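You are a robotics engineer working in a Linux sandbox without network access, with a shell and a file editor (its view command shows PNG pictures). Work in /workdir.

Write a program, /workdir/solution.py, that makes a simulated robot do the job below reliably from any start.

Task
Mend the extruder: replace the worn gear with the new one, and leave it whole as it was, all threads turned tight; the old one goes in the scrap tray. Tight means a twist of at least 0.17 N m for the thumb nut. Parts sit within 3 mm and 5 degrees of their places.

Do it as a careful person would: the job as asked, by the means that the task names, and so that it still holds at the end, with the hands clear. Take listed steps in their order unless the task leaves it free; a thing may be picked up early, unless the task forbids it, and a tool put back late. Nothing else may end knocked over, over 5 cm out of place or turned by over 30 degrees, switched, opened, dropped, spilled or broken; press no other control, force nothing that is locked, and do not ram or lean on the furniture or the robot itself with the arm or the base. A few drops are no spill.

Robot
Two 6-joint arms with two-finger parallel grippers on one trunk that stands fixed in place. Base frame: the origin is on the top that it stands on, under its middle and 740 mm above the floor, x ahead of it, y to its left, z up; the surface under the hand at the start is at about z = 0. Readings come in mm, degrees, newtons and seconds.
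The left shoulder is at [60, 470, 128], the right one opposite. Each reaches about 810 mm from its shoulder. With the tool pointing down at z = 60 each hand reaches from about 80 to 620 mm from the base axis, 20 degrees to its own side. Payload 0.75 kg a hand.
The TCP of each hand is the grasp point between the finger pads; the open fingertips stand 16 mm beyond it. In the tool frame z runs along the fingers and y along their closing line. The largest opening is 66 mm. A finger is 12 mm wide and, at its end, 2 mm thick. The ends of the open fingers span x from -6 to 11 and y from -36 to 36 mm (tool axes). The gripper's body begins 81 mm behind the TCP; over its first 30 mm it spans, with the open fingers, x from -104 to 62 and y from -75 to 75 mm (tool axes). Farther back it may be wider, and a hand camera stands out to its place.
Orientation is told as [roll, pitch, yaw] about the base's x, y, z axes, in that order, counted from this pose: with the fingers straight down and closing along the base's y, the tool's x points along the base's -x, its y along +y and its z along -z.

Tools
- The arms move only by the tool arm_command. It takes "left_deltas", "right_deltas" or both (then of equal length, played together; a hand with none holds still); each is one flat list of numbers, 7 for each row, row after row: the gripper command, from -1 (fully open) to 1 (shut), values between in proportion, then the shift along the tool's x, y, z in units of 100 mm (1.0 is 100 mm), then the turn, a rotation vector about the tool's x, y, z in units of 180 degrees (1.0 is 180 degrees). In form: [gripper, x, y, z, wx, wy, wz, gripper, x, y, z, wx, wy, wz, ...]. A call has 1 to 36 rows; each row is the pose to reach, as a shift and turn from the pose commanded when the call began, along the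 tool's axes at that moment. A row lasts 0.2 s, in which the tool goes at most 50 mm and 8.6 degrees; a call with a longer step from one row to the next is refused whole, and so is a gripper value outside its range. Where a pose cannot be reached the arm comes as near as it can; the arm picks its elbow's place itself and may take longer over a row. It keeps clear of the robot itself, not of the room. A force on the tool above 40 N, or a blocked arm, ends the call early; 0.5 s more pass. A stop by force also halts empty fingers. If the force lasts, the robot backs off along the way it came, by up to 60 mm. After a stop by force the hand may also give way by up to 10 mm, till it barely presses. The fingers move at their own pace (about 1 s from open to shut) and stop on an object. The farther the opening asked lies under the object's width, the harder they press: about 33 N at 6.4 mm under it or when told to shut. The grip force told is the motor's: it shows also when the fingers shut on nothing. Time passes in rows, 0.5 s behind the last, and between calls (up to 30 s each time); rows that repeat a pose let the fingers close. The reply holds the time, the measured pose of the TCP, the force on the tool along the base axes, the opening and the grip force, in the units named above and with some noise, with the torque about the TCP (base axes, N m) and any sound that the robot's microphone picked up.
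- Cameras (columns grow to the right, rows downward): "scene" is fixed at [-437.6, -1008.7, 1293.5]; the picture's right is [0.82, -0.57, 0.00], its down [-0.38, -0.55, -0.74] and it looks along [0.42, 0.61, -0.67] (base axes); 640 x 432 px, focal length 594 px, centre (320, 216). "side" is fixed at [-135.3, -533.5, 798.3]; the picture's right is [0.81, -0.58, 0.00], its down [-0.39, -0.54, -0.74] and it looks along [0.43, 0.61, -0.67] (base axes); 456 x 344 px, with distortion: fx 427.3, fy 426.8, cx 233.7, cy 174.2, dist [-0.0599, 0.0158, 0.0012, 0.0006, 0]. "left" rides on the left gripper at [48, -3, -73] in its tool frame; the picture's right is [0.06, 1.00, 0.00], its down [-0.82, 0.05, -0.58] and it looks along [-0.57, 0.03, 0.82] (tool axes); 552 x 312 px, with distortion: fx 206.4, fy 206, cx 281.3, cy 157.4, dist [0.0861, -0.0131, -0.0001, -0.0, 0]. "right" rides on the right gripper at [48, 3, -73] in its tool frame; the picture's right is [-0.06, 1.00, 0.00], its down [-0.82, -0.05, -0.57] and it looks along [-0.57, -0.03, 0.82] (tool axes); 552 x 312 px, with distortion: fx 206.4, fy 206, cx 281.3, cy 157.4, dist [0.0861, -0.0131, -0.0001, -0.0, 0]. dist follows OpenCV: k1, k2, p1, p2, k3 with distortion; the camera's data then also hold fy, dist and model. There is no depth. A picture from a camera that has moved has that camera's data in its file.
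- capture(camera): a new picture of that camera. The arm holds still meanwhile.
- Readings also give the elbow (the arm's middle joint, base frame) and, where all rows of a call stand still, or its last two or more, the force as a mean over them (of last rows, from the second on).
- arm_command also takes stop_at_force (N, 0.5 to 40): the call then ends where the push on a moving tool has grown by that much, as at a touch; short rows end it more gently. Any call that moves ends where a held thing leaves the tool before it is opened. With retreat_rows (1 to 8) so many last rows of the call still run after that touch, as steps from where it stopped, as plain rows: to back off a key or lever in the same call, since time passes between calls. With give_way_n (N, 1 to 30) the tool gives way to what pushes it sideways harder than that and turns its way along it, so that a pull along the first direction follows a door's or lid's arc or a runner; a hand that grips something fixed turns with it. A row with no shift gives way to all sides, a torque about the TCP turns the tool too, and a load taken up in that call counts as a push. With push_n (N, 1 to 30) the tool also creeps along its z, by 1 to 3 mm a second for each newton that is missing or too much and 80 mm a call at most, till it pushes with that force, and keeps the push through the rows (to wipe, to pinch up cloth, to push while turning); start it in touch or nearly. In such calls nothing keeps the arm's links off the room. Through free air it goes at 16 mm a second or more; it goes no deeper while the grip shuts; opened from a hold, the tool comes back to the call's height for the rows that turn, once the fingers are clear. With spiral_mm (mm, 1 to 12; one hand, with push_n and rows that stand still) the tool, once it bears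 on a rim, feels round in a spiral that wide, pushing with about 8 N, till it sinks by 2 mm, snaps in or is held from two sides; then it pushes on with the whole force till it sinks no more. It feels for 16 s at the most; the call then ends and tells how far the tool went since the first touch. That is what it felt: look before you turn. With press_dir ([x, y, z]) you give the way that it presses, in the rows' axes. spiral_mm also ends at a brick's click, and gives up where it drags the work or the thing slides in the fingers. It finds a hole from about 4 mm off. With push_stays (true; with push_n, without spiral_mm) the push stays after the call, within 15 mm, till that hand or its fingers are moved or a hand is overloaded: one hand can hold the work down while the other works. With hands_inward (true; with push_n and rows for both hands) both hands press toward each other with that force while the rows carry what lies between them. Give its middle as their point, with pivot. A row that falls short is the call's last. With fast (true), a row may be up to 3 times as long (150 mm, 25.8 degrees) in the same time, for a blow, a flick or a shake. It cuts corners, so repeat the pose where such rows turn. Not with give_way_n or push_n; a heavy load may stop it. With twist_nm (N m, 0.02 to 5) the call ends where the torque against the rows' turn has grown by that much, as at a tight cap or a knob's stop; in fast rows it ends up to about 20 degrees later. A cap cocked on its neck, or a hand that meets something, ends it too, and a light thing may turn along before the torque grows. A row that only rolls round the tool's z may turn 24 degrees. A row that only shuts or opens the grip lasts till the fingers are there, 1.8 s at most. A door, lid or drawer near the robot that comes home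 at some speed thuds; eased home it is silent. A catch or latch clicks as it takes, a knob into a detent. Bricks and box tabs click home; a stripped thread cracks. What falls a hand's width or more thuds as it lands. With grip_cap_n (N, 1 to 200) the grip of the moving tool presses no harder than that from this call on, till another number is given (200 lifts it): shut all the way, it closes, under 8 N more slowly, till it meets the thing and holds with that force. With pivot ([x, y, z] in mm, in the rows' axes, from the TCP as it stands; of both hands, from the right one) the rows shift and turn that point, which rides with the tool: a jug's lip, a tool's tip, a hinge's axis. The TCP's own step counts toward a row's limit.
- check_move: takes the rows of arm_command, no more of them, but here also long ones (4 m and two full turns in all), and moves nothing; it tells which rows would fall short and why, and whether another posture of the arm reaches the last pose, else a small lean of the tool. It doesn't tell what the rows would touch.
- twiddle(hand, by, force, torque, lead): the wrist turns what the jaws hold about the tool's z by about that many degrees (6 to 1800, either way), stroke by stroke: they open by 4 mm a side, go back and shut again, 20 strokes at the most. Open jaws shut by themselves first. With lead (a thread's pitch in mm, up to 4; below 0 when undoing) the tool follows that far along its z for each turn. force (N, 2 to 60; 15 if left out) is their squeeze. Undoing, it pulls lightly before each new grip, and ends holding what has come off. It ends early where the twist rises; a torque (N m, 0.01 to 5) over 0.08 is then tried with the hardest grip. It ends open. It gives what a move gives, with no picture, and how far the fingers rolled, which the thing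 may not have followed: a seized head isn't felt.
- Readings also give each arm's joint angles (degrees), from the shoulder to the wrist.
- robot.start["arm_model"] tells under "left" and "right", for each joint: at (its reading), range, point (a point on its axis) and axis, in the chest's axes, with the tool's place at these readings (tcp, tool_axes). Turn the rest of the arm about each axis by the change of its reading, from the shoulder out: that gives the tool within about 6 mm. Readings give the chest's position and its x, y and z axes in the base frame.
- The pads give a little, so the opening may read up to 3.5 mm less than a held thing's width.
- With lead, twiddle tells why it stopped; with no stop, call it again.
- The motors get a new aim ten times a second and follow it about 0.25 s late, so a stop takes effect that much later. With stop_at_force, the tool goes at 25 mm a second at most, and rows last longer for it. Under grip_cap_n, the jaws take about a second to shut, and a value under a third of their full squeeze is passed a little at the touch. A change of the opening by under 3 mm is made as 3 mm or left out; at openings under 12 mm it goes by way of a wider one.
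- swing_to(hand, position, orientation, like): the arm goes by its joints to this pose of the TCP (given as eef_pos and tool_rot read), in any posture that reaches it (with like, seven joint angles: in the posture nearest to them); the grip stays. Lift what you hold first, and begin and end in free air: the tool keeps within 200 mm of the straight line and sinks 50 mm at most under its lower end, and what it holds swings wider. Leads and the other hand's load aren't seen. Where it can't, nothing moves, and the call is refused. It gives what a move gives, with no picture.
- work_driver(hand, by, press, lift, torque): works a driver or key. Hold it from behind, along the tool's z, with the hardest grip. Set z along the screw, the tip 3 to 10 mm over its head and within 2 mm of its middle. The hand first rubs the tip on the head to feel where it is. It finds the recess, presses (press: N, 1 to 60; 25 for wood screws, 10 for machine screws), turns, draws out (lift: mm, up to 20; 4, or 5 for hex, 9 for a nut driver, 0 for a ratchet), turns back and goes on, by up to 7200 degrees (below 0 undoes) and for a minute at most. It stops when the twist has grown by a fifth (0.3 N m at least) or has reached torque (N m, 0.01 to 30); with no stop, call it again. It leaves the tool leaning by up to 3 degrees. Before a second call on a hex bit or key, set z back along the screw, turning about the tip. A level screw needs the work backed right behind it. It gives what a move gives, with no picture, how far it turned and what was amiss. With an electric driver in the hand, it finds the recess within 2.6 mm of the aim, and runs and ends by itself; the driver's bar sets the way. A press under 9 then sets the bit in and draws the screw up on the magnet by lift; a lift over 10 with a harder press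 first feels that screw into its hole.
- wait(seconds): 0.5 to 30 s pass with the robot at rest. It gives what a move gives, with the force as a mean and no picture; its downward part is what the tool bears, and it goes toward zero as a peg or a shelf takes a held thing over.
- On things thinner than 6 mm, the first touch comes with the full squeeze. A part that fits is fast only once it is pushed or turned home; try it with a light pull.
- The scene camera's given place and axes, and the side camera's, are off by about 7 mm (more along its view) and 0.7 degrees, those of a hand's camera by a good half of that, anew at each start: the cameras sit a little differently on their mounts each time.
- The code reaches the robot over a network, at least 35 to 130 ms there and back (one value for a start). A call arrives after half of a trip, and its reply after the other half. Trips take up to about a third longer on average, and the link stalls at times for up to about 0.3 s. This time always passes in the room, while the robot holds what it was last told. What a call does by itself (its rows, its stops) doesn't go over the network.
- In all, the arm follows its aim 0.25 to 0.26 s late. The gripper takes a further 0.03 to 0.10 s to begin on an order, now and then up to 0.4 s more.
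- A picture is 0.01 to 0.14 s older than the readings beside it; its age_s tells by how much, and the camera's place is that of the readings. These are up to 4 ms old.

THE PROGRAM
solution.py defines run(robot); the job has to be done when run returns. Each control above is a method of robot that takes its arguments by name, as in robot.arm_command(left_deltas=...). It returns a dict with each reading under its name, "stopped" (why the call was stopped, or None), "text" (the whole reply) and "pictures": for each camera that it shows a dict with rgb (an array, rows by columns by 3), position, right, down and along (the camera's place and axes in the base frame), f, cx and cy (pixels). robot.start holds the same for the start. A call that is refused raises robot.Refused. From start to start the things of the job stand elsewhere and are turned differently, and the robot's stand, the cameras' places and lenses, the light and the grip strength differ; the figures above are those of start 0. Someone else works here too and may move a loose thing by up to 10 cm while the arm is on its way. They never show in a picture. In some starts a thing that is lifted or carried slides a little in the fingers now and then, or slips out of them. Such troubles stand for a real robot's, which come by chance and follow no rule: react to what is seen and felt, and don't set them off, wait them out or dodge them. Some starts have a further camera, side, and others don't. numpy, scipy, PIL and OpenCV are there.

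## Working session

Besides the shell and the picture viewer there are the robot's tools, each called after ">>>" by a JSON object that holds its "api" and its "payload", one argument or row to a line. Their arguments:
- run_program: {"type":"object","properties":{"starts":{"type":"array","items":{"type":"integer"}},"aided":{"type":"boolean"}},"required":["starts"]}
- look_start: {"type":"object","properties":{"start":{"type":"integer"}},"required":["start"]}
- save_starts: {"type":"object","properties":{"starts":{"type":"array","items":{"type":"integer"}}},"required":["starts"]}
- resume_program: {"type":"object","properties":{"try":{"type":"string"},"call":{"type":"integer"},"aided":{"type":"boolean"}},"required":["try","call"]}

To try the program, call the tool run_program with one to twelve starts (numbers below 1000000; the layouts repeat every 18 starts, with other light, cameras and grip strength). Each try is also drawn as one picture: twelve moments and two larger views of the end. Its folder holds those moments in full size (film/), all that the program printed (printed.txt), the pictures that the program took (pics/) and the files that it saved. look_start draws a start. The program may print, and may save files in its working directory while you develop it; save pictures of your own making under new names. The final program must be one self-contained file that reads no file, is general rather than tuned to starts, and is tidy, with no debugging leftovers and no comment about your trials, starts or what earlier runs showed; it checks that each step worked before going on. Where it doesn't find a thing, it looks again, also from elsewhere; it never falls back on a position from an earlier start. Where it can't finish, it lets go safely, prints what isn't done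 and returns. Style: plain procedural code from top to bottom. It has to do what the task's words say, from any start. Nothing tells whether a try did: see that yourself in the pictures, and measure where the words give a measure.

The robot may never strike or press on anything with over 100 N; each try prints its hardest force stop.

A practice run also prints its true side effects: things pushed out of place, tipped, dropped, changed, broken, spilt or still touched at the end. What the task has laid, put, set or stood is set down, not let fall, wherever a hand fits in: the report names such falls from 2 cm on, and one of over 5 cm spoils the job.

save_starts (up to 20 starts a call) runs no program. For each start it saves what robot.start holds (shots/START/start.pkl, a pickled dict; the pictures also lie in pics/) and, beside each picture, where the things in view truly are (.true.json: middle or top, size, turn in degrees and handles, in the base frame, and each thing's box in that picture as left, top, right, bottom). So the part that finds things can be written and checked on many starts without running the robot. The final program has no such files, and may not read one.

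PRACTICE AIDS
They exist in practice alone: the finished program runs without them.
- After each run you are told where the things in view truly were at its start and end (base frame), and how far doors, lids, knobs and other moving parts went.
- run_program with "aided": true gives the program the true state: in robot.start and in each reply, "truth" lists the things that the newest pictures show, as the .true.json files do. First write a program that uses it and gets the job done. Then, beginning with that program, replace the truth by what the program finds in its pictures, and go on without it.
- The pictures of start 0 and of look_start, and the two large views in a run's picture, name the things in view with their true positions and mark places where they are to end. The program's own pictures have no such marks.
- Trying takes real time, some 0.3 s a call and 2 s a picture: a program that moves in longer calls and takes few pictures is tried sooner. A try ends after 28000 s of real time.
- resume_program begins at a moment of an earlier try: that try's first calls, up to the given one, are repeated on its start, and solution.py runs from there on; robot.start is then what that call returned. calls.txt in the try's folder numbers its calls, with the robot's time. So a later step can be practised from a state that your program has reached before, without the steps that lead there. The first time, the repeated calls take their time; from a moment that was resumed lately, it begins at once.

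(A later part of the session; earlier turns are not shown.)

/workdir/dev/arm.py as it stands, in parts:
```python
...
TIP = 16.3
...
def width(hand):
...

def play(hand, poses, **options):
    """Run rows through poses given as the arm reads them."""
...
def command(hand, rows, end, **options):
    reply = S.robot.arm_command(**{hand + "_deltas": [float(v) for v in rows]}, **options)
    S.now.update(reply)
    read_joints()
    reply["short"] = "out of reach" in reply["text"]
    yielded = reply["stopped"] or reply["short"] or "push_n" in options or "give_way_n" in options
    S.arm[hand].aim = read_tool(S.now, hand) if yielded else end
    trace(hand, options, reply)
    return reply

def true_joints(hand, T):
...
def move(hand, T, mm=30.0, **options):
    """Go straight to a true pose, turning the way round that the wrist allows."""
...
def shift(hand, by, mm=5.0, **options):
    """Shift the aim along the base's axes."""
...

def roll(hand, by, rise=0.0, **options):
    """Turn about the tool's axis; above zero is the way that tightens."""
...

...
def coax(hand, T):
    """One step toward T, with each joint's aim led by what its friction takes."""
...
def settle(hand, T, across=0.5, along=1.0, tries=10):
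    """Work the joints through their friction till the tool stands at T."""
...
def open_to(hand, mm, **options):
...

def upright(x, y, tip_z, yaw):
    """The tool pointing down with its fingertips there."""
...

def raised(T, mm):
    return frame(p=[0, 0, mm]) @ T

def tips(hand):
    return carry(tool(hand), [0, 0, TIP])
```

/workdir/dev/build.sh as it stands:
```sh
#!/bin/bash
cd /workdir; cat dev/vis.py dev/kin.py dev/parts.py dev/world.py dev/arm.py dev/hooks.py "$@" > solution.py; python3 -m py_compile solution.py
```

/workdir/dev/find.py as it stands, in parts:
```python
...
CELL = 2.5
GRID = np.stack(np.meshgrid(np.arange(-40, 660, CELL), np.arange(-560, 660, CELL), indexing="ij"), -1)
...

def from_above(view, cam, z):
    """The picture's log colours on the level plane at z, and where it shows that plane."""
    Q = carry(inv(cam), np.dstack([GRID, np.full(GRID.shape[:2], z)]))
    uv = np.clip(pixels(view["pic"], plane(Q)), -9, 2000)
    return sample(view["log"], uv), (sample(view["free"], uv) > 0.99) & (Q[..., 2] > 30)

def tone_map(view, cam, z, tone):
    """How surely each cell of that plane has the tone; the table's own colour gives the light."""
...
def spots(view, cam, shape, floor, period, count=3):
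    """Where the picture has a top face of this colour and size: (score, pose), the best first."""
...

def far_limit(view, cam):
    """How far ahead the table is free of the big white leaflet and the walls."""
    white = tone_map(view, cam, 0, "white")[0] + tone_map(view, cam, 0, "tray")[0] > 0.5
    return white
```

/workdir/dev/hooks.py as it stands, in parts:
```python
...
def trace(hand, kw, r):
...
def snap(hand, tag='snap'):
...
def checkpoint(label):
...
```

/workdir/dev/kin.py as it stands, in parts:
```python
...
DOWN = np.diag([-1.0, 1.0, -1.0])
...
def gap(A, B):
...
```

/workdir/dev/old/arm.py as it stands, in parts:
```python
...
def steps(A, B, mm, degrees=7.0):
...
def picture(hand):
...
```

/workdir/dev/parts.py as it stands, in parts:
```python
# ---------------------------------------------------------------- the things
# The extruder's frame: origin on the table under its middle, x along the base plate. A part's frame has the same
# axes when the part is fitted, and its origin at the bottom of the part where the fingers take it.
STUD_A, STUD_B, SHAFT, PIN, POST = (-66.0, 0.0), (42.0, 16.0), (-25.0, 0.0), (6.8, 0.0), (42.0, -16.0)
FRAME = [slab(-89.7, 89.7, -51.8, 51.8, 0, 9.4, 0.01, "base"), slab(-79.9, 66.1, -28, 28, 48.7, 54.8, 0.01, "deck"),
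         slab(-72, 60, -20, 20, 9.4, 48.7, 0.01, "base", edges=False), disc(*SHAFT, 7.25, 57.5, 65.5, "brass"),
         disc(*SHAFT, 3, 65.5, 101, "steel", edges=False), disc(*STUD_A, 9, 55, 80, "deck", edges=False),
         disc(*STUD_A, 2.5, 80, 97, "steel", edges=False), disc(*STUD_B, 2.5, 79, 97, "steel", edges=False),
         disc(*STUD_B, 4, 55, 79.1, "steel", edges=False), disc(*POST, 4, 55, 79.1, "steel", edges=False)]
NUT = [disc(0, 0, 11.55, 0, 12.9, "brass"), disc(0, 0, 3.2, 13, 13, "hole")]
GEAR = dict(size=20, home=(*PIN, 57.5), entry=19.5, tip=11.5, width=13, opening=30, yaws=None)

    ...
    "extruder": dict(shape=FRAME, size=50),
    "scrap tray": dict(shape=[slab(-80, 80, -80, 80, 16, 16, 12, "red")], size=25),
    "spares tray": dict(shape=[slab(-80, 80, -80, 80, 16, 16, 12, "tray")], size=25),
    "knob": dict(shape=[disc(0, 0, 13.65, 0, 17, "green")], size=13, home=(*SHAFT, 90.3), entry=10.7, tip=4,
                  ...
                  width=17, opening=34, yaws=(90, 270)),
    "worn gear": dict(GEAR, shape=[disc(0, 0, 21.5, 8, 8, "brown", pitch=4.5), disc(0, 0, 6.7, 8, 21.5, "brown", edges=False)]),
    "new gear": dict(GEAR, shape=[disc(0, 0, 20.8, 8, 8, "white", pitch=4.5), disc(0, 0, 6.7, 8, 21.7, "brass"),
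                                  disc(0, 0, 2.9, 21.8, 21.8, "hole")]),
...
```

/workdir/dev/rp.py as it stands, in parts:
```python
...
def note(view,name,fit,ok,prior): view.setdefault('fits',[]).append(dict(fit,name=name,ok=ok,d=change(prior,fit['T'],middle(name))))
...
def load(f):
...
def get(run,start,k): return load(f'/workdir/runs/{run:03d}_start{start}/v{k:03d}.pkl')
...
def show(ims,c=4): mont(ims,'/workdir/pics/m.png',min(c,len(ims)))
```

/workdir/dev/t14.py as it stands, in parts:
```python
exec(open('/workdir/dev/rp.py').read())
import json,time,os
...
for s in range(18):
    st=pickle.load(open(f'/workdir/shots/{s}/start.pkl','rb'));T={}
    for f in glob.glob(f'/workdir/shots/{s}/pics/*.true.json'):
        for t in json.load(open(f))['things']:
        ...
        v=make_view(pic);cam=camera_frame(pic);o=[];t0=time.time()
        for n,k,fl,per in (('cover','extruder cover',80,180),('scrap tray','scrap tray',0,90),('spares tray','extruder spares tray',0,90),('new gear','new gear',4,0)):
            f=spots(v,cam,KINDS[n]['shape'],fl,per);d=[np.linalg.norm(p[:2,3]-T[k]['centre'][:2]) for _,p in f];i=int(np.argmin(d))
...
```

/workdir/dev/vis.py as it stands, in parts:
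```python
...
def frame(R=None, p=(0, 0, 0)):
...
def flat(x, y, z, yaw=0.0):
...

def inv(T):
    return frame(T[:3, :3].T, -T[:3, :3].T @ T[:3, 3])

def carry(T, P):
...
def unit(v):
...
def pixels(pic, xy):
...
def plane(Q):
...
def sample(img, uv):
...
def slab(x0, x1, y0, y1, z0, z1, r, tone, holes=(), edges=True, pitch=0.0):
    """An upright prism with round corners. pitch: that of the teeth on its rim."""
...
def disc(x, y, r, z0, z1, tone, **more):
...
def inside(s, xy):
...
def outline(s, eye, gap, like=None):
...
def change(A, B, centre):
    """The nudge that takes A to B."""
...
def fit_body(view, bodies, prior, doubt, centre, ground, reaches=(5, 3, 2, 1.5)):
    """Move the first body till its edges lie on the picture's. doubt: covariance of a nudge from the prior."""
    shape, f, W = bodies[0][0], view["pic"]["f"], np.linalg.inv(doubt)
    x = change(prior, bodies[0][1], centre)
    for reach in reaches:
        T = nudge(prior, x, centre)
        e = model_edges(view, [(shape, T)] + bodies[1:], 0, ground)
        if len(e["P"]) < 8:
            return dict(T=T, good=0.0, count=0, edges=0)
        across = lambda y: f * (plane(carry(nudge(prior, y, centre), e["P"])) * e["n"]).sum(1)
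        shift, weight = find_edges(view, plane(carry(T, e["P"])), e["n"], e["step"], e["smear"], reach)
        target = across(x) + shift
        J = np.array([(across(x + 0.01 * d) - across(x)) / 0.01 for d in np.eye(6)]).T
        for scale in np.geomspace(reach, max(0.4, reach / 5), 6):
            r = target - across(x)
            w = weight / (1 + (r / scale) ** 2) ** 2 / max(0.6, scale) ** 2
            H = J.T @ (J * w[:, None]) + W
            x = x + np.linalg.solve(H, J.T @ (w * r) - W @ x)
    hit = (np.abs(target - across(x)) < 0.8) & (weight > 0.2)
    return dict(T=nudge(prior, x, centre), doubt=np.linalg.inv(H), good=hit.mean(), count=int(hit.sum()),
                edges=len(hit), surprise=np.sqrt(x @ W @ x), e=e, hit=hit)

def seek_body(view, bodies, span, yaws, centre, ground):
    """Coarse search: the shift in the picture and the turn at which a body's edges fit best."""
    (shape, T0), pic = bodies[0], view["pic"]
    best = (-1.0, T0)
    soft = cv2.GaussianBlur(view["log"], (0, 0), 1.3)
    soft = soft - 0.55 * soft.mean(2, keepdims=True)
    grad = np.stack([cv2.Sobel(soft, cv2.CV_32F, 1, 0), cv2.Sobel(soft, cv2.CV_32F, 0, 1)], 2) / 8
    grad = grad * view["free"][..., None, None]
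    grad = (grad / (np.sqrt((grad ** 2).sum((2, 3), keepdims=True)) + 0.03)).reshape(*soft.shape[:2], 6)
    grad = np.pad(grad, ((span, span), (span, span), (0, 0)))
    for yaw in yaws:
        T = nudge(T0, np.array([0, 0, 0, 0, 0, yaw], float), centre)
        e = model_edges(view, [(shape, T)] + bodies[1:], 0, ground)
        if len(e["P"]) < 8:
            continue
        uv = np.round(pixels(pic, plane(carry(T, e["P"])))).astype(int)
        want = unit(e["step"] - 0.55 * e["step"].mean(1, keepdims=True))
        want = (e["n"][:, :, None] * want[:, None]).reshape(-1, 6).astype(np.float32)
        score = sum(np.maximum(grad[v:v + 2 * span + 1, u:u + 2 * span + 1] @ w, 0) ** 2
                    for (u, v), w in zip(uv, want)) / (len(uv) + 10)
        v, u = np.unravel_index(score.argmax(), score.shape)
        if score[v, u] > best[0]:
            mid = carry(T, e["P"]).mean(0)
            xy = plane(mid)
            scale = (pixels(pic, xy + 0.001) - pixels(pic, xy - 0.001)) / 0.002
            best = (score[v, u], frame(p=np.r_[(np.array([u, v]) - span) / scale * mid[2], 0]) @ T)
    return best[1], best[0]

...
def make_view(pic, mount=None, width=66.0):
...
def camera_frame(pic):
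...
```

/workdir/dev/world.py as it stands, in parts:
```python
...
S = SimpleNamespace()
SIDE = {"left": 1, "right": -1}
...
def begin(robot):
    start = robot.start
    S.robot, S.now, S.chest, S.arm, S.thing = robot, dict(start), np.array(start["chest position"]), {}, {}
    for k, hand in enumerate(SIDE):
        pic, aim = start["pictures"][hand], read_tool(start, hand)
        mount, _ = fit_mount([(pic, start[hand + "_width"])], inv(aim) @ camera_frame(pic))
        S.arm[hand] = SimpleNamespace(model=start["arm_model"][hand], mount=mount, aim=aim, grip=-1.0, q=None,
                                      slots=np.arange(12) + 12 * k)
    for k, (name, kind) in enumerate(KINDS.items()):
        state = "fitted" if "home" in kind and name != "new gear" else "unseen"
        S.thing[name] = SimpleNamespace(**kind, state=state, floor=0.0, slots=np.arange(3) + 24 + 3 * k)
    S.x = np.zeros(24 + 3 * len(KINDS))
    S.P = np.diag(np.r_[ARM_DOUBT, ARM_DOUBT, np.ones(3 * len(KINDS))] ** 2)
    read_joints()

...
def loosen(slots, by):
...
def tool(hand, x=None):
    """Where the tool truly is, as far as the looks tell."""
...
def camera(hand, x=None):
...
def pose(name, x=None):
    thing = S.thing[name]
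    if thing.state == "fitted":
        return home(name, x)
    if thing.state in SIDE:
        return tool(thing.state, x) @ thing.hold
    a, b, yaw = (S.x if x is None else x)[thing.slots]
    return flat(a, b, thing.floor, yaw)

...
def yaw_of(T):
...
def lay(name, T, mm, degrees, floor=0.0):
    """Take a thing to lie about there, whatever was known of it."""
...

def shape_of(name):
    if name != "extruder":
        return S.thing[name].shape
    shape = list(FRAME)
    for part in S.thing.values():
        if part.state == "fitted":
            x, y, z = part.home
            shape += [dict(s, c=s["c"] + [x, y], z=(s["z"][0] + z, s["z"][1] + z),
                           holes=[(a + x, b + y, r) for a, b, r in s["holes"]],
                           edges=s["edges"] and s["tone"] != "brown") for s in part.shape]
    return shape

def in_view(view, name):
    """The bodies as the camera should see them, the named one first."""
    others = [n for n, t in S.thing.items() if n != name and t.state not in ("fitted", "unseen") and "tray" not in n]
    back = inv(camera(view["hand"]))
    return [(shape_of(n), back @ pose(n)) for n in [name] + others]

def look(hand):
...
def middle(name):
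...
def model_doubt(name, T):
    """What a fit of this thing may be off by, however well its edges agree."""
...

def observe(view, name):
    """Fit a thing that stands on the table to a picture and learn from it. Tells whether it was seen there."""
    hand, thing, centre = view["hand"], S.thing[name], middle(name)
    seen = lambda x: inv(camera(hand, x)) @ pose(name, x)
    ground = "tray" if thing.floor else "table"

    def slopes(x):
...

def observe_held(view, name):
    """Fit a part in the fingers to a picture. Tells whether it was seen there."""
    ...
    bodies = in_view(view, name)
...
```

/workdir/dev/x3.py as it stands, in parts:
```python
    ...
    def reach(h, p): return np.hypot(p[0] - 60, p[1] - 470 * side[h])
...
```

View /workdir/pics/m.png

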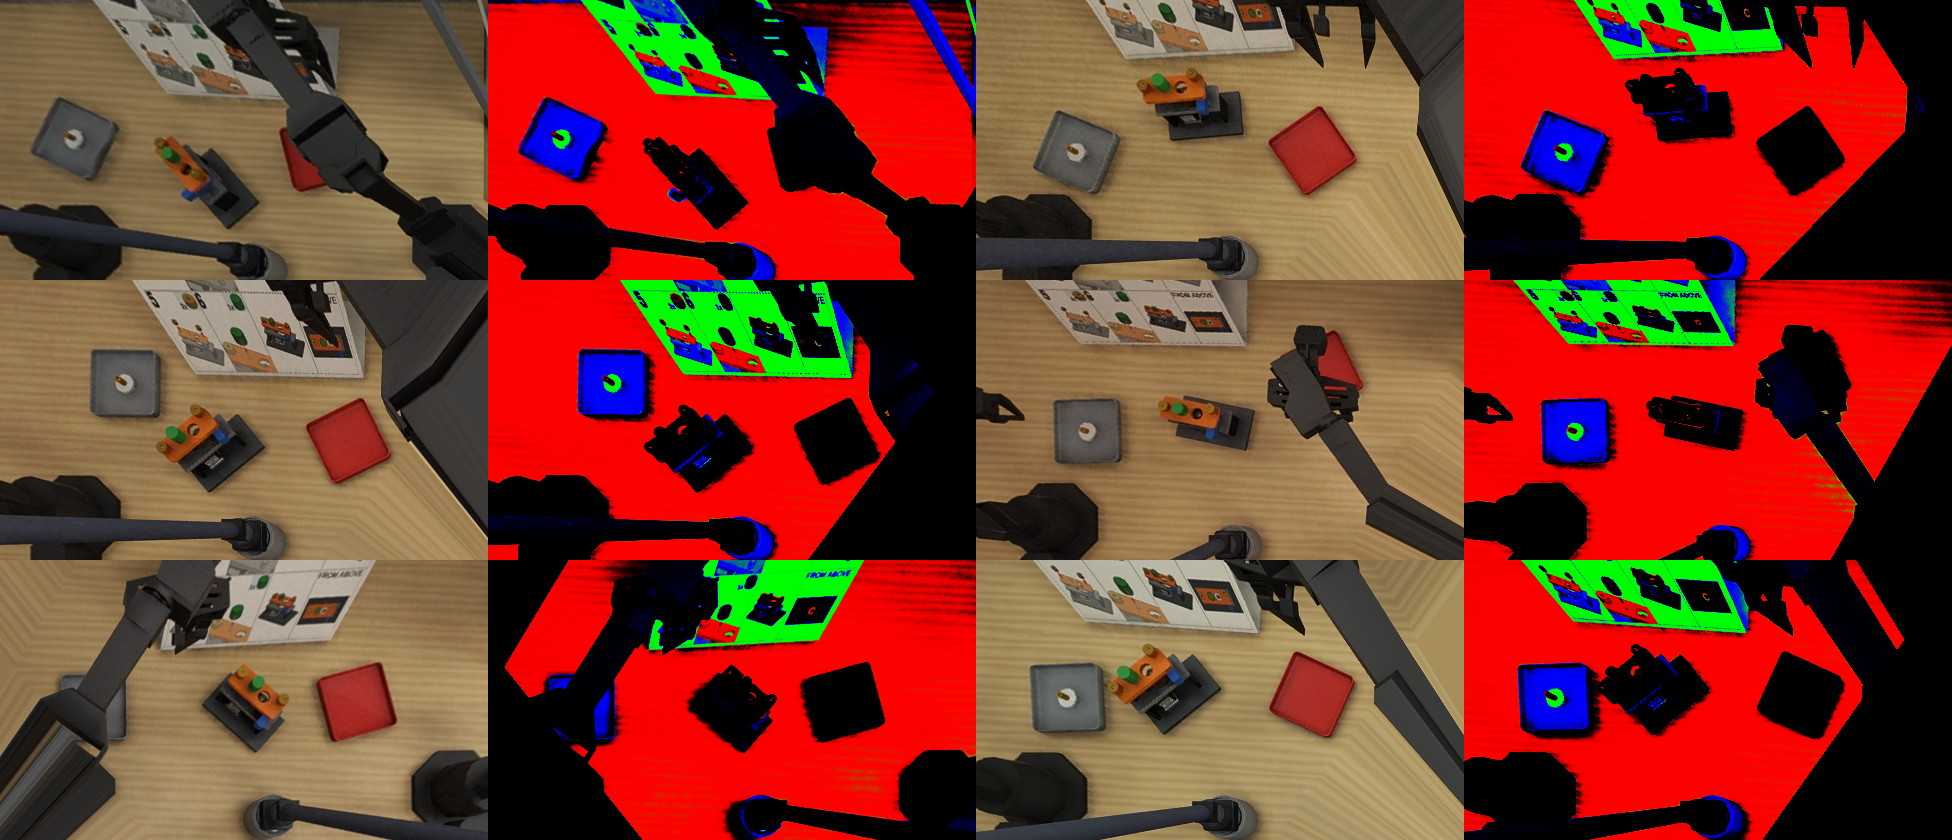

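```bash
cd /workdir; python3 - <<'E'
s=open('dev/find.py').read()
s=s[:s.index('def far_limit')]+'''def leaflet_heights(view, cam):
    """The big white leaflet as a slope that rises from its outline."""
    white = (tone_map(view, cam, 0, "white")[0] > 0.5).astype(np.uint8)
    _, label, stats, _ = cv2.connectedComponentsWithStats(cv2.morphologyEx(white, cv2.MORPH_CLOSE, np.ones((5, 5))))
    big = (stats[:, cv2.CC_STAT_AREA] * CELL ** 2 > 4000)[label] & (white > 0)
    hull = np.zeros_like(white)
    if big.any():
        cv2.fillConvexPoly(hull, cv2.convexHull(cv2.findNonZero(big.astype(np.uint8))), 1)
    return np.minimum(2 * CELL * cv2.distanceTransform(hull, cv2.DIST_L2, 3), 270)
'''
open('dev/find.py','w').write(s)

s=open('dev/parts.py').read()
s=s[:s.index('GEAR =')]+'''GEAR = dict(size=20, period=0, home=(*PIN, 57.5), entry=19.5, tip=11.5, width=12.5, opening=30, yaws=(0, 180))
NUT = dict(shape=NUT, size=11, period=0, entry=11, tip=4.5, width=22.5, opening=36, yaws=(90, 270))

# size: how far its edges spread; period: of its outline in yaw, 0 if round; home: its place in the extruder;
# entry: how high over that it meets its pins; tip: the height of the fingertips on it; width and opening: of the
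# jaws; yaws: those of the tool that leave the fingers room in the extruder.
KINDS = {
    "extruder": dict(shape=FRAME, size=50, period=360),
    "scrap tray": dict(shape=[slab(-80, 80, -80, 80, 16, 16, 12, "red")], size=25, period=90),
    "spares tray": dict(shape=[slab(-80, 80, -80, 80, 16, 16, 12, "tray")], size=25, period=90),
    "knob": dict(shape=[disc(0, 0, 13.65, 0, 17, "green")], size=13, period=0, home=(*SHAFT, 90.3), entry=10.7,
                 tip=4, width=26.7, opening=42, yaws=(90, 270)),
    "nut A": dict(NUT, home=(*STUD_A, 86)),
    "nut B": dict(NUT, home=(*STUD_B, 86)),
    "cover": dict(shape=[slab(-66.05, 68.05, -26, 26, 0, 6, 8.3, "orange", [(18.8, 0, 13.8)])], size=35, period=360,
                  home=(-12, 0, 80), entry=21, tip=1, width=51, opening=64, yaws=(0, 180)),
    "lever": dict(shape=[slab(-9, 9, -28.8, 47, 0, 11.9, 5.3, "blue"), slab(-21, -6, 15, 27, 9.9, 11.9, 0.01, "blue"),
                         disc(-18.3, 21, 8, 2.9, 9.5, "white")], size=16, period=360, home=(42, -21, 67.1),
                  entry=30, tip=2, width=17, opening=34, yaws=(90, 270)),
    "worn gear": dict(GEAR, shape=[disc(0, 0, 23, 0, 8, "brown", pitch=4.5),
                                   disc(0, 0, 6.7, 8, 21.7, "brown", edges=False)]),
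    "new gear": dict(GEAR, shape=[disc(0, 0, 20.8, 8, 8, "white", pitch=4.5), disc(0, 0, 6.7, 8, 21.7, "brass"),
                                  disc(0, 0, 2.9, 21.8, 21.8, "hole")]),
}
'''
s=s.replace('NUT = [disc(0, 0, 11.55, 0, 12.9, "brass"), disc(0, 0, 3.2, 13, 13, "hole")]\n','').replace('NUT = dict(shape=NUT, size=11, period=0, entry=11,','NUT = dict(shape=[disc(0, 0, 11.5, 0, 12.9, "brass"), disc(0, 0, 3.2, 13, 13, "hole")], size=11, period=0,\n           entry=11,')
open('dev/parts.py','w').write(s)

s=open('dev/world.py').read()
s=s.replace('state=state, floor=0.0,','state=state, floor=0.0, play=np.eye(4),')
s=s.replace('''    if thing.state == "fitted":
        return home(name, x)
''','''    if thing.state in ("fitted", "placed"):
        return home(name, x) @ thing.play
''')
a=s.index('def shape_of');b=s.index('def in_view')
s=s[:a]+'''def shape_of(name):
    """A thing's slabs; the extruder's include those of its fitted parts."""
    if name != "extruder":
        return S.thing[name].shape
    shape = list(FRAME)
    for part in S.thing.values():
        if part.state == "fitted":
            x, y, z = part.home + part.play[:3, 3]
            shape += [dict(s, c=s["c"] + [x, y], z=(s["z"][0] + z, s["z"][1] + z),
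                           holes=[(a + x, b + y, r) for a, b, r in s["holes"]],
                           edges=s["edges"] and s["tone"] not in ("brown", "hole")) for s in part.shape]
    return shape

'''+s[b:]
a=s.index('def observe(');b=s.index('def observe_held')
s=s[:a]+'''def slopes(hand, name, x):
    """A thing as the camera should see it, and how that changes with each entry of the filter."""
    seen = lambda y: inv(camera(hand, y)) @ pose(name, y)
    T, H = seen(x), np.zeros((6, len(x)))
    for k in np.r_[S.arm[hand].slots, S.thing[name].slots]:
        H[:, k] = change(T, seen(x + 0.01 * (np.arange(len(x)) == k)), middle(name)) / 0.01
    return T, H

def match(view, name):
    """Fit a thing that stands on the table to a picture, starting from where it should be."""
    thing, centre = S.thing[name], middle(name)
    ground = "tray" if thing.floor else "table"
    T, H = slopes(view["hand"], name, S.x)
    C = H @ S.P @ H.T + model_doubt(name, T)
    bodies = in_view(view, name)
    blur = np.sqrt(np.trace(C[:3, :3])) * view["pic"]["f"] / np.linalg.norm(carry(T, centre))
    if blur > 2:
        turn = min(int(np.sqrt(C[5, 5]) * 0.8), 6) if thing.period else 0
        found = seek_body(view, bodies, int(min(2.5 * blur + 4, 50)), 3 * np.arange(-turn, turn + 1), centre, ground)
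        bodies[0] = (bodies[0][0], found)
    fit = fit_body(view, bodies, T, C, centre, ground)
    fit["ok"] = fit["good"] > 0.55 and fit["count"] >= 12 and fit["surprise"] < 7
    note(view, name, fit, fit["ok"], T)
    return fit

def observe(view, name):
    """Learn from a picture of a thing. True if it is there, False if it plainly isn't, else None."""
    fit, x = match(view, name), S.x
    if not fit["ok"]:
        return False if fit["edges"] >= 25 and (fit["good"] < 0.4 or fit["surprise"] >= 7) else None
    for _ in range(2):
        T, H = slopes(view["hand"], name, x)
        noise = model_doubt(name, T)
        K = S.P @ H.T @ np.linalg.inv(H @ S.P @ H.T + noise)
        x = S.x + K @ (change(T, fit["T"], middle(name)) + H @ (x - S.x))
    keep = np.eye(len(x)) - K @ H
    S.x, S.P = x, keep @ S.P @ keep.T + K @ (noise + fit["doubt"]) @ K.T
    return True

'''+s[b:]
s+='''
def guesses(view, cam, name):
    """Poses of a thing that the colours in a picture suggest, with their scores."""
    thing = S.thing[name]
    if name == "extruder":
        cover = S.thing["cover"]
        if cover.state != "fitted":
            return spots(view, cam, FRAME[:1], 0, 180)
        return [(score, T @ inv(flat(*cover.home))) for score, T in spots(view, cam, cover.shape, 80, 180)]
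    found = []
    for score, T in spots(view, cam, thing.shape, 0, thing.period, 6):
        others = [n for n, t in S.thing.items() if n != name and t.state == "loose"]
        near = [n for n in others if np.linalg.norm(gap(T, pose(n))[:2]) < (75 if "tray" in n else 15)]
        trays = [n for n in near if "tray" in n]
        if len(near) == len(trays) and S.leaflet[cell(T[:2, 3])] < 20:
            found.append((score + 0.3 * bool(trays), raised(T, 4.0 * bool(trays))))
    return sorted(found, key=lambda item: -item[0])

def search(view, name):
    """Look for a thing in the whole of a hand's picture."""
    before, best = (S.x.copy(), S.P.copy(), S.thing[name].state, S.thing[name].floor), (0, None)
    for score, T in guesses(view, camera(view["hand"]), name)[:3]:
        for turn in (0, 180) if S.thing[name].period == 360 else (0,):
            if score > 0.2:
                lay(name, T @ flat(0, 0, 0, turn), 8, 5, T[2, 3])
                fit = match(view, name)
                if fit["ok"] and fit["good"] * fit["count"] > best[0]:
                    best = (fit["good"] * fit["count"], pose(name))
    S.x, S.P, S.thing[name].state, S.thing[name].floor = before
    if best[0]:
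        lay(name, best[1], 8, 5, best[1][2, 3])
        return observe(view, name)
    return False
'''
s=s.replace('''    S.x = np.zeros(24''','''    S.leaflet = np.zeros(GRID.shape[:2], np.float32)
    S.x = np.zeros(24''')
open('dev/world.py','w').write(s)

s=open('dev/vis.py').read()
s=s.replace("return best[1], best[0]","return best[1]").replace("good=0.0, count=0, edges=0)","good=0.0, count=0, edges=0, surprise=0.0)")
s=s.replace('def inv(T):','def raised(T, mm):\n    return frame(p=[0, 0, mm]) @ T\n\ndef inv(T):')
open('dev/vis.py','w').write(s)
s=open('dev/arm.py').read()
s=s.replace('def raised(T, mm):\n    return frame(p=[0, 0, mm]) @ T\n\n','')
s=s.replace('''    trace(hand, options, reply)
''','''    trace(hand, options, reply)
    mind_grip(hand, reply)
''')
open('dev/arm.py','w').write(s)
s=open('dev/find.py').read()
s=s.replace('def from_above','''def cell(xy):
    index = np.clip(np.round((xy - GRID[0, 0]) / CELL).astype(int), 0, np.array(GRID.shape[:2]) - 1)
    return index[..., 0], index[..., 1]

def from_above''',1)
open('dev/find.py','w').write(s)
E
cat > dev/job.py <<'E'
# ---------------------------------------------------------------- room for the hands

SHOULDER = {"left": np.array([60.0, 470.0]), "right": np.array([60.0, -470.0])}
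REACH = 550.0
SAFE = 132.0
PAD = 3.7

class Again(Exception):
    """A step didn't work and may be tried anew."""

def other(hand):
    return "left" if hand == "right" else "right"

def stretch(hand, T):
    return np.linalg.norm(T[..., :2, 3] - SHOULDER[hand], axis=-1)

def wrist(hand, T):
    """How far the wrist is rolled from its middle when the tool points down."""
    out = T[..., :2, 3] - SHOULDER[hand]
    angle = np.arctan2(-T[..., 1, 0], -T[..., 0, 0]) - np.arctan2(out[..., 1], out[..., 0])
    return (np.degrees(angle) + 180) % 360 - 180

def hand_for(T):
    """The hand that does most of the work, unless that place is far for it and nearer for the other."""
    main = min(SIDE, key=lambda hand: stretch(hand, pose("extruder")))
    return main if stretch(main, T) < 530 else min(SIDE, key=lambda hand: stretch(hand, T))

def heights(skip):
    """How high things stand over each cell of the table."""
    H = S.leaflet.copy()
    for place, radius, height in (((0, 0), 50, 70), ((0, 0), 32, 900), (SHOULDER["left"], 115, 300),
                                  (SHOULDER["right"], 115, 300)):
        H = np.maximum(H, height * (np.linalg.norm(GRID - place, axis=2) < radius))
    for name, thing in S.thing.items():
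        if name not in skip and thing.state in ("loose", "fitted", "placed"):
            T = pose(name)
            xy = (GRID - T[:2, 3]) @ T[:2, :2]
            for s in thing.shape:
                H = np.maximum(H, (T[2, 3] + s["z"][1]) * inside(s, xy))
    return H.astype(np.float32)

def hand_points(opening):
    """Points on the fingers, the camera and the underside of the gripper's body."""
    box = lambda x0, x1, y, up: [(a, b, TIP - up) for a in np.linspace(x0, x1, int((x1 - x0) / 12) + 2)
                                 for b in np.linspace(-y, y, int(y / 6) + 2)]
    points = box(-104, 62, 75, 97) + box(30, 65, 25, 76)
    for up in (0, 15, 30, 45, 60, 80):
        points += box(-3 - 0.4 * up, 10 + 0.2 * up, opening / 2 + 3 + 0.5 * up, up)
    return np.array(points)

def room(poses, points, H):
    """For each pose of the tool, by how many mm its points clear all that stands."""
    P = np.einsum("nij,kj->nki", poses[:, :3, :3], points) + poses[:, None, :3, 3]
    clear = np.zeros(len(poses))
    for margin in (4, 9, 15, 22, 30):
        size = 2 * int(round(margin / CELL)) + 1
        wide = cv2.dilate(H, cv2.getStructuringElement(cv2.MORPH_ELLIPSE, (size, size)))[cell(P[..., :2])]
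        clear[((wide == 0) | (P[..., 2] > wide + min(margin, 12))).all(1)] = margin
    return clear

def free_spot(hand, name, shared):
    """A place on the table for the held part; a shared one is in reach of both hands."""
    part = S.thing[name]
    level = flat(0, 0, 0, yaw_of(inv(part.hold) @ frame(DOWN)))
    hold = inv(upright(*inv(part.hold)[:2, 3], part.tip, 0))
    xy = GRID[::5, ::5].reshape(-1, 2)
    xy = xy[(xy[:, 0] > 95) & (np.abs(np.linalg.norm(xy - SHOULDER[hand], axis=1) - 370) < REACH - 370)]
    tools = np.array([upright(0, 0, part.tip, yaw) for yaw in range(0, 360, 30)])[None].repeat(len(xy), 0)
    tools[..., :2, 3] = xy[:, None]
    tools = tools.reshape(-1, 4, 4)
    both = stretch(other(hand), tools) < REACH
    cost = np.linalg.norm(tools[:, :2, 3] - home(name)[:2, 3], axis=1) + 0.4 * np.abs(wrist(hand, tools))
    cost += 2 * np.maximum(stretch(hand, tools) - 480, 0) + 3 * np.maximum(170 - np.hypot(*tools[:, :2, 3].T), 0)
    cost += 1000 * (np.abs(wrist(hand, tools)) > 140)
    cost += 1000 * ~both + 2 * np.maximum(stretch(other(hand), tools) - 500, 0) if shared else 120 * both
    order = np.argsort(cost)[:6000]
    rim = np.vstack([outline(s, np.array([0, 0, 500.0]), 8)[0] for s in part.shape]) * [1, 1, 0]
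    points = np.vstack([hand_points(part.opening), carry(hold @ inv(level), np.vstack([rim, rim / 2]))])
    clear = room(tools[order], points, heights([name]))
    best = np.argmin(cost[order] + 15 * (30 - clear) + 2000 * (clear == 0))
    log('   spot', name, tools[order[best]][:2, 3], 'wrist', wrist(hand, tools[order[best]]), 'clear', clear[best], 'cost', cost[order[best]])
    return tools[order[best]] @ hold @ inv(level)

def grip(name, yaw):
    """The tool's pose on a part: round ones lie on its axis, the others amid its pads."""
    part = S.thing[name]
    return pose(name) @ upright(0, 0, part.tip, yaw) @ flat(-PAD if part.period else 0, 0, 0)

def grip_yaw(hand, name):
    part = S.thing[name]
    yaws = np.array(part.yaws if part.period or part.state != "loose" else range(0, 360, 15))
    tools = np.array([grip(name, yaw) for yaw in yaws])
    cost = np.abs(wrist(hand, tools)) + 1000 * (np.abs(wrist(hand, tools)) > 165)
    if part.state == "loose":
        skip = [name] + ["scrap tray", "spares tray"] * bool(part.floor)
        cost += 10 * (30 - room(tools, hand_points(part.opening), heights(skip)))
        if part.period:
            cost += np.abs(wrist(hand, home(name) @ inv(pose(name)) @ tools))
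    return yaws[cost.argmin()]

# ---------------------------------------------------------------- moving about and looking

def held_by(hand):
    return next((name for name, thing in S.thing.items() if thing.state == hand), None)

def mind_grip(hand, reply):
    """Notice when a carried part has left the fingers."""
    name = held_by(hand)
    if name and S.arm[hand].grip > 0.99 and width(hand) < S.thing[name].width - 5:
        lay(name, pose(name), 30, 30)
        raise Again(f"the {name} slipped out of the fingers")

def cross(hand, T):
    """Go to a pose by way of a height that clears the extruder."""
    if np.hypot(*gap(tool(hand), T)[:2]) > 10 or abs(gap(tool(hand), T)[5]) > 20:
        top = max(SAFE + TIP, T[2, 3])
        if tool(hand)[2, 3] < SAFE + TIP - 8:
            move(hand, raised(tool(hand), SAFE + TIP + 4 - tool(hand)[2, 3]), 15)
        move(hand, raised(T, top - T[2, 3]))
    if abs(gap(tool(hand), T)[2]) > 6:
        move(hand, T, 18)

def rest(hand):
    T = upright(250, 330 * SIDE[hand], 250, 0)
    if np.linalg.norm(gap(tool(hand), T)[:3]) > 30:
        cross(hand, T)

def hover(hand, xy, tip_z, yaw):
    """Stand over a place, or as near it as the arm reaches."""
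    rest(other(hand))
    out = xy - SHOULDER[hand]
    limit = np.sqrt(595 ** 2 - (tip_z + 88) ** 2)
    xy = SHOULDER[hand] + unit(out) * np.clip(np.linalg.norm(out), 190, limit)
    T = upright(max(xy[0], 150), xy[1], tip_z, yaw)
    roll_now = wrist(hand, T)
    cross(hand, T @ flat(0, 0, 0, roll_now - np.clip(roll_now, -160, 160)))
    return look(hand)

def fixed_views(pictures):
    return [(make_view(pictures[name]), camera_frame(pictures[name])) for name in ("scene", "side") if name in pictures]

def overview():
    """Fresh pictures from the fixed cameras, with the arms out of the way."""
    for hand in SIDE:
        rest(hand)
    return fixed_views({name: S.robot.capture(camera=name)["pictures"][name] for name in S.fixed})

def sweep():
    """Pictures of the whole table from the hands, one by one."""
    for hand, side in SIDE.items():
        for x, y in ((250, 330), (220, 180), (220, 30)):
            for yaw in (0, -90, 90):
                yield hover(hand, np.array([x, y * side]), 200, yaw)

def find(hand, name):
    """Make sure by a hand's camera where a thing stands, searching farther and farther afield."""
    thing = S.thing[name]
    if thing.state != "unseen":
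        xy = pose(name)[:2, 3]
        yaw = yaw_of(pose(name)) + 90 if name == "extruder" else 0
        yaw += 180 * (abs(wrist(hand, upright(*xy, 0, yaw))) > 140)
        for turn in (0, 80, -80, 180):
            view = hover(hand, xy, 175, yaw + turn)
            if observe(view, name) or search(view, name):
                return
    found = [item for view, cam in overview() for item in guesses(view, cam, name)]
    for score, T in sorted(found, key=lambda item: -item[0])[:3]:
        if score > 0.2 and search(hover(hand_for(T), T[:2, 3], 150, 0), name):
            return
    if not any(search(view, name) for view in sweep()):
        raise Again(f"the {name} is nowhere to be seen")

def survey():
    """Find the extruder and the trays roughly, then the extruder well."""
    S.fixed = [name for name in ("scene", "side") if name in S.robot.start["pictures"]]
    for hand in SIDE:
        move(hand, raised(tool(hand), max(240 - tool(hand)[2, 3], 0)))
    views = overview() + fixed_views(S.robot.start["pictures"])
    rough = {}
    for name in ("extruder", "scrap tray", "spares tray"):
        found = [(*item, k) for k, (view, cam) in enumerate(views) for item in guesses(view, cam, name)]
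        score, T, k = rough[name] = max(found, key=lambda item: item[0], default=(0, np.eye(4), 0))
        log('   rough', name, score, T[:2, 3], yaw_of(T), k)
        if score > 0.25:
            lay(name, T, 20, 6)
    hand = hand_for(pose("extruder"))
    if S.thing["extruder"].state == "unseen" or not search(hover(hand, pose("extruder")[:2, 3], 175, 0), "extruder"):
        S.thing["extruder"].state = "unseen"
        find(hand, "extruder")
    hand = hand_for(pose("extruder"))
    for turn in (45, 90):
        yaw = yaw_of(pose("extruder")) + turn
        observe(hover(hand, pose("extruder")[:2, 3], SAFE, yaw), "extruder")
    slopes_seen = []
    for view, cam in views:
        score, T = guesses(view, cam, "extruder")[0]
        T = min((T, T @ flat(0, 0, 0, 180)), key=lambda A: abs(gap(A, pose("extruder"))[5]))
        error = gap(T, pose("extruder"))[:2]
        if score > 0.25 and np.linalg.norm(error) < 80:
            slopes_seen.append(leaflet_heights(view, frame(p=[*error, 0]) @ cam))
    S.leaflet = max(slopes_seen, key=np.sum, default=S.leaflet)
    for name in ("scrap tray", "spares tray"):
        if S.thing[name].state == "unseen":
            find(hand, name)
    lay("new gear", pose("spares tray"), 25, 5, 4.0)

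# ---------------------------------------------------------------- taking and setting down

def confirm(hand, name):
    """Look at a thing close up, and give the step up if it is no longer there."""
    view = look(hand)
    if held_by(hand):
        observe_held(view, held_by(hand))
    if observe(view, name) is False:
        S.doubted.add(name)
        raise Again(f"the {name} is not where it was")
    return view

def make_sure(hand, name):
    if name in S.doubted or S.thing[name].state == "unseen":
        find(hand, name)
        S.doubted.discard(name)

def reach_for(hand, name):
    """Bring the open fingers round a part, looking on the way."""
    part = S.thing[name]
    subject = name if part.state == "loose" else "extruder"
    over = part.entry + 8 if subject == "extruder" else part.shape[0]["z"][1] + 18
    rest(other(hand))
    open_to(hand, part.opening)
    yaw = grip_yaw(hand, name)
    cross(hand, raised(grip(name, yaw), over + (20 if subject == "extruder" else 45)))
    confirm(hand, subject)
    move(hand, raised(grip(name, yaw), over), 10)
    confirm(hand, subject)
    settle(hand, raised(grip(name, yaw), over - 5), 1.5, 3)
    confirm(hand, subject)
    shift(hand, [0, 0, gap(tool(hand), grip(name, yaw))[2] + 3])
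    confirm(hand, subject)
    settle(hand, grip(name, yaw), 0.8, 0.7)
    if np.abs(gap(tool(hand), grip(name, yaw))[:3]).max() > 2.5:
        raise Again(f"the fingers can't get round the {name}")
    return yaw

def shut_on(hand, name):
    part = S.thing[name]
    open_to(hand, 0)
    if abs(width(hand) - part.width) > 2.5:
        open_to(hand, part.opening)
        S.doubted.add(name if part.state == "loose" else "extruder")
        raise Again(f"the fingers didn't shut on the {name} as they should")

def take(hand, name):
    """Grip a part and lift it off the table or its pins."""
    part = S.thing[name]
    reach_for(hand, name)
    hold = inv(tool(hand)) @ pose(name)
    hold[1, 3] = 0
    shut_on(hand, name)
    fitted, part.state, part.hold = part.state != "loose", hand, hold
    if fitted:
        loosen(S.thing["extruder"].slots, [1, 1, 1])
    lift(hand, name, part.entry + 4 if fitted else 8)

def lift(hand, name, by):
    start = tool(hand)[2, 3]
    shift(hand, [0, 0, by + 6], 2.5)
    log('   lifted', tool(hand)[2, 3] - start, 'of', by)
    shift(hand, [0, 0, 15])
    observe_held(look(hand), name)

def set_down(hand, name, T):
    """Lower the held part till it touches, let go and see that it lies there."""
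    part = S.thing[name]
    cross(hand, raised(T @ inv(part.hold), 35))
    observe_held(look(hand), name)
    move(hand, raised(T @ inv(part.hold), 16), 10)
    settle(hand, raised(T @ inv(part.hold), 6), 2.5, 2, 4)
    for _ in range(4):
        shift(hand, [0, 0, T[2, 3] - pose(name)[2, 3] - 10], 3, stop_at_force=3)
        if pose(name)[2, 3] < T[2, 3] + 2:
            break
    at = pose(name)
    log('   down', at[:3, 3])
    lay(name, at, 2, 3, T[2, 3])
    open_to(hand, part.opening)
    move(hand, raised(tool(hand), 55), 8)
    if not observe(look(hand), name):
        S.doubted.add(name)

def fetch(hand, name):
    """Get a part into this hand, by way of the other and the table if it is out of reach."""
    part = S.thing[name]
    if part.state == "loose":
        make_sure(hand if stretch(hand, pose(name)) < REACH else other(hand), name)
    if part.state not in SIDE and stretch(hand, pose(name)) > REACH + 5 * (part.state == "loose"):
        take(other(hand), name)
    if part.state == other(hand):
        set_down(other(hand), name, free_spot(other(hand), name, True))
        rest(other(hand))
        make_sure(hand, name)
    if part.state != hand:
        take(hand, name)

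# ---------------------------------------------------------------- the thumb nuts

STROKE = 270.0
STROKE_RISE = 0.6

def twist(hand):
    """The mean torque with which the work resists tightening."""
    return S.robot.wait(seconds=0.6)[hand + "_moment"][2]

def wind_back(hand, name, by, tip_z):
    """Open, roll back for the next stroke and shut on the nut again."""
    open_to(hand, S.thing[name].opening)
    roll(hand, by, float(np.clip(tip_z - tips(hand)[2], -1, 1)))
    shut_on(hand, name)

def unscrew(hand, name):
    part = S.thing[name]
    reach_for(hand, name)
    level = tips(hand)[2]
    roll(hand, wrist(hand, tool(hand)) + STROKE / 2)
    shut_on(hand, name)
    for stroke in range(1, 11):
        roll(hand, -STROKE, STROKE_RISE)
        if stroke < 10:
            wind_back(hand, name, STROKE, level + STROKE_RISE * stroke)
    part.state, part.hold = hand, inv(upright(0, 0, tips(hand)[2] - part.home[2] - 5.2, 0))
    loosen(S.thing["extruder"].slots, [2, 2, 1.5])
    lift(hand, name, 10)

def tighten(hand, name):
    """Run a nut that sits on its stud down, then turn it till it resists well above what is asked."""
    part = S.thing[name]
    open_to(hand, part.opening)
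    roll(hand, wrist(hand, tool(hand)) - STROKE / 2)
    seat = part.home[2] + part.tip
    level = max(tips(hand)[2], seat + 4.5)
    centred = lambda z: upright(*home(name)[:2, 3], z, yaw_of(tool(hand) @ frame(DOWN)))
    settle(hand, centred(level), 0.8, 0.8, 4)
    shut_on(hand, name)
    for stroke in range(1, 15):
        if roll(hand, STROKE, -STROKE_RISE, twist_nm=0.15)["stopped"]:
            open_to(hand, part.opening)
            roll(hand, wrist(hand, tool(hand)) - STROKE / 2)
            settle(hand, centred(seat + 0.5), 0.8, 0.8, 4)
            shut_on(hand, name)
            felt = []
            while len(felt) < 6 and max(felt, default=0) < 0.29:
                roll(hand, 4)
                felt.append(twist(hand))
            log('   felt', felt, 'stroke', stroke)
            if max(felt) >= 0.24:
                return
        wind_back(hand, name, wrist(hand, tool(hand)) - STROKE / 2, max(level - STROKE_RISE * stroke, seat))
    raise Again(f"the {name} doesn't get tight")

# ---------------------------------------------------------------- fitting parts

def off_home(name):
    return carry(inv(home(name)), pose(name)[:3, 3])

def tooth_phase(view, name):
    """Where the teeth of the held gear lie, in degrees of its own frame."""
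    angles = np.radians(np.arange(0, 360, 1.0))
    rim = np.c_[22.6 * np.cos(angles), 22.6 * np.sin(angles), np.full(360, 8.0)]
    uv = pixels(view["pic"], plane(carry(inv(camera(view["hand"])) @ pose(name), rim)))[None]
    light, shown = sample(view["log"], uv)[0].mean(1), sample(view["free"], uv)[0] > 0.99
    light = light - gaussian_filter1d(light, 5, mode="wrap")
    wave = (light * np.exp(30j * angles))[shown].sum()
    log('   phase', np.degrees(np.angle(wave)) / 30, abs(wave) / np.abs(light[shown]).sum())
    return np.degrees(np.angle(wave)) / 30

def press(hand, newtons, **options):
    return play(hand, [S.arm[hand].aim] * 8, push_n=newtons, **options)

def feel_down(hand, name, goal, to):
    """Lower the held part in small steps. Tells whether it got down to that height over its home."""
    stalls = 0
    while off_home(name)[2] > to and stalls < 4:
        height = off_home(name)[2]
        coax(hand, goal(height - 1.5))
        stalls = stalls + 1 if off_home(name)[2] > height - 0.3 else 0
        log('   at', off_home(name))
    return off_home(name)[2] <= to

def insert(hand, name):
    """Bring the held part over its pins and down to its seat."""
    part, turn = S.thing[name], 0.0
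    goal = lambda height: raised(home(name), height) @ flat(0, 0, 0, turn) @ inv(part.hold)
    if not part.period:
        yaw = min(part.yaws, key=lambda a: abs(wrist(hand, home(name) @ upright(0, 0, 0, a))))
        turn = yaw - yaw_of(inv(part.hold) @ frame(DOWN))
    rest(other(hand))
    cross(hand, goal(part.entry + 22))
    view = confirm(hand, "extruder")
    if name == "new gear":
        turn += (6 - tooth_phase(view, name) - turn + 6) % 12 - 6
    settle(hand, goal(part.entry + 5), 1, 1.5, 5)
    confirm(hand, "extruder")
    settle(hand, goal(part.entry + 1.5), 0.5, 0.8, 8)
    deep = {"new gear": 5.0, "lever": 8.0, "cover": 13.0, "knob": 9.5}.get(name, 7.5)
    if not feel_down(hand, name, goal, deep):
        log('   stalled', off_home(name)); snap(hand)
        press(hand, 6, spiral_mm=3)
    press(hand, 2 if "nut" in name else 14 if name == "knob" else 4)
    loosen(S.thing["extruder"].slots, [1, 1, 1])
    log('   seat', off_home(name))
    if off_home(name)[2] > (7 if "nut" in name else 2):
        lift(hand, name, part.entry - off_home(name)[2] + 4)
        raise Again(f"the {name} doesn't go down to its seat")
    part.state = "placed"

def inspect(hand, name):
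    """Look whether a part that was let go sits in its place."""
    part = S.thing[name]
    open_to(hand, 66)
    move(hand, raised(tool(hand), SAFE - tips(hand)[2]), 8)
    view = look(hand)
    observe(view, "extruder")
    bodies = in_view(view, name)
    doubt = np.diag(np.square([0.5, 0.5, 2.0, 1.5, 1.5, 0.7]))
    fit = fit_body(view, bodies, bodies[0][1], doubt, middle(name), "table", (8, 5, 3, 2, 1.5))
    note(view, name, fit, True, bodies[0][1])
    off = change(bodies[0][1], fit["T"], middle(name))
    if fit["good"] > 0.5:
        part.play = flat(off[0], off[1], 0) if part.period else np.eye(4)
    part.state = "fitted"

# ---------------------------------------------------------------- the job

def take_off(name):
    part, hand = S.thing[name], hand_for(home(name))
    if part.state == "fitted":
        make_sure(hand, "extruder")
        (unscrew if "nut" in name else take)(hand, name)
    if part.state in SIDE:
        set_down(part.state, name, free_spot(part.state, name, False))

def scrap(name):
    hand = min(SIDE, key=lambda h: stretch(h, pose("scrap tray")))
    if not held_by(hand) and not held_by(other(hand)):
        make_sure(hand_for(home(name)), "extruder")
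    fetch(hand, name)
    find(hand, "scrap tray")
    turn = yaw_of(inv(S.thing[name].hold) @ frame(DOWN))
    set_down(hand, name, flat(*pose("scrap tray")[:2, 3], 4.0, -turn))

def put_on(name):
    hand = hand_for(home(name))
    if S.thing[name].state != "placed":
        make_sure(hand, "extruder")
        fetch(hand, name)
        insert(hand, name)
    if "nut" in name:
        tighten(hand, name)
    inspect(hand, name)

def attempt(step, *what, tries=5):
    for k in range(tries):
        try:
            step(*what)
            checkpoint((step.__name__ + "_" + "".join(what)).replace(" ", ""))
            return
        except Again as trouble:
            log('!!', trouble)
            if k == tries - 1:
                raise

def run(robot):
    begin(robot)
    S.doubted = set()
    try:
        attempt(survey)
        for name in ("knob", "nut A", "nut B", "cover", "lever"):
            attempt(take_off, name)
        attempt(scrap, "worn gear")
        for name in ("new gear", "lever", "cover", "nut A", "nut B", "knob"):
            attempt(put_on, name)
    except Again as trouble:
        print("Not done:", trouble)
    for hand in SIDE:
        rest(hand)
E
sed -i 's#dev/parts.py dev/world.py#dev/parts.py dev/find.py dev/world.py#' dev/build.sh; dev/build.sh dev/job.py
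cat > dev/t15.py <<'E'
exec(open('/workdir/dev/rp.py').read());exec(open('/workdir/dev/job.py').read())
import json,time
ims=[]
for s in range(18):
    st=pickle.load(open(f'/workdir/shots/{s}/start.pkl','rb'));T={}
    for f in glob.glob(f'/workdir/shots/{s}/pics/*.true.json'):
        for t in json.load(open(f))['things']: T[t['name']]=t
    begin(SimpleNamespace(start=st));L=[]
    for n,k in (('extruder',)*2,('scrap tray',)*2,('spares tray','extruder spares tray'),('new gear',)*2): lay(n,flat(*T[k]['centre'],T[k]['yaw']),1,1,4.*(n=='new gear'))
    S.leaflet=max([leaflet_heights(v,frame(p=[*gap(guesses(v,c,'extruder')[0][1],pose('extruder'))[:2],0])@c) for v,c in fixed_views(st['pictures'])],key=np.sum)
    log=lambda *a:L.append(f"{a[1][:5]}:{h[0]}{a[6]:.0f}")
    t=time.time()
    for n in ('knob','nut A','nut B','cover','lever','worn gear','new gear'):
        h=hand_for(home(n));p=S.thing[n]
        if n=='worn gear' and stretch('right',home(n))<REACH or n=='new gear' and h=='left': p.state='unseen';continue
        if n=='new gear': h='left'
        p.hold=inv(grip(n,grip_yaw(h,n)))@pose(n);p.state=h;lay(n,free_spot(h,n,'gear' in n),1,1)
    print(s,*L,round(time.time()-t,1))
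    im=cv2.applyColorMap((np.sqrt(heights([]).clip(0,250)/250)*255).astype(np.uint8),cv2.COLORMAP_JET)[::-1,::-1][40:,40:420].copy();cv2.putText(im,str(s),(3,14),0,.5,(255,255,255),1);ims.append(im)
show(ims,5)
E
python3 dev/t15.py
```

```text
0 knob:l30 nut A:l30 nut B:l30 cover:l30 lever:l30 worn :l30 7.1
1 knob:l30 nut A:l30 nut B:l30 cover:l30 lever:l30 worn :l30 7.3
2 knob:l30 nut A:l30 nut B:l30 cover:l30 lever:l22 worn :l30 7.3
3 knob:l30 nut A:l30 nut B:l30 cover:l22 lever:l30 worn :l30 7.1
4 knob:l30 nut A:l30 nut B:l30 cover:l30 lever:l30 worn :l30 7.2
5 knob:l30 nut A:l30 nut B:l30 cover:l30 lever:l30 worn :l30 7.1
6 knob:l30 nut A:l30 nut B:l30 cover:l15 lever:l30 worn :l30 7.3
7 knob:l30 nut A:l30 nut B:l30 cover:l30 lever:l22 worn :l30 6.9
8 knob:l30 nut A:l30 nut B:l30 cover:l30 lever:l30 worn :l30 7.1
9 knob:l30 nut A:l30 nut B:l30 cover:l22 lever:l30 worn :l30 7.0
10 knob:l30 nut A:l30 nut B:l30 cover:l15 lever:l30 worn :l30 7.0
11 knob:l30 nut A:l30 nut B:l30 cover:l30 lever:l30 5.9
12 knob:l30 nut A:l30 nut B:l30 cover:l30 lever:l30 worn :l30 6.9
13 knob:l30 nut A:l30 nut B:l30 cover:l30 lever:l30 worn :l30 7.0
14 knob:r30 nut A:l30 nut B:r30 cover:r30 lever:r30 new g:l30 6.9
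15 knob:l30 nut A:l30 nut B:r30 cover:l30 lever:r30 6.4
16 knob:l30 nut A:l30 nut B:l30 cover:l30 lever:l30 worn :l30 7.5
17 knob:l30 nut A:l30 nut B:l30 cover:l30 lever:l30 worn :l30 7.1
```

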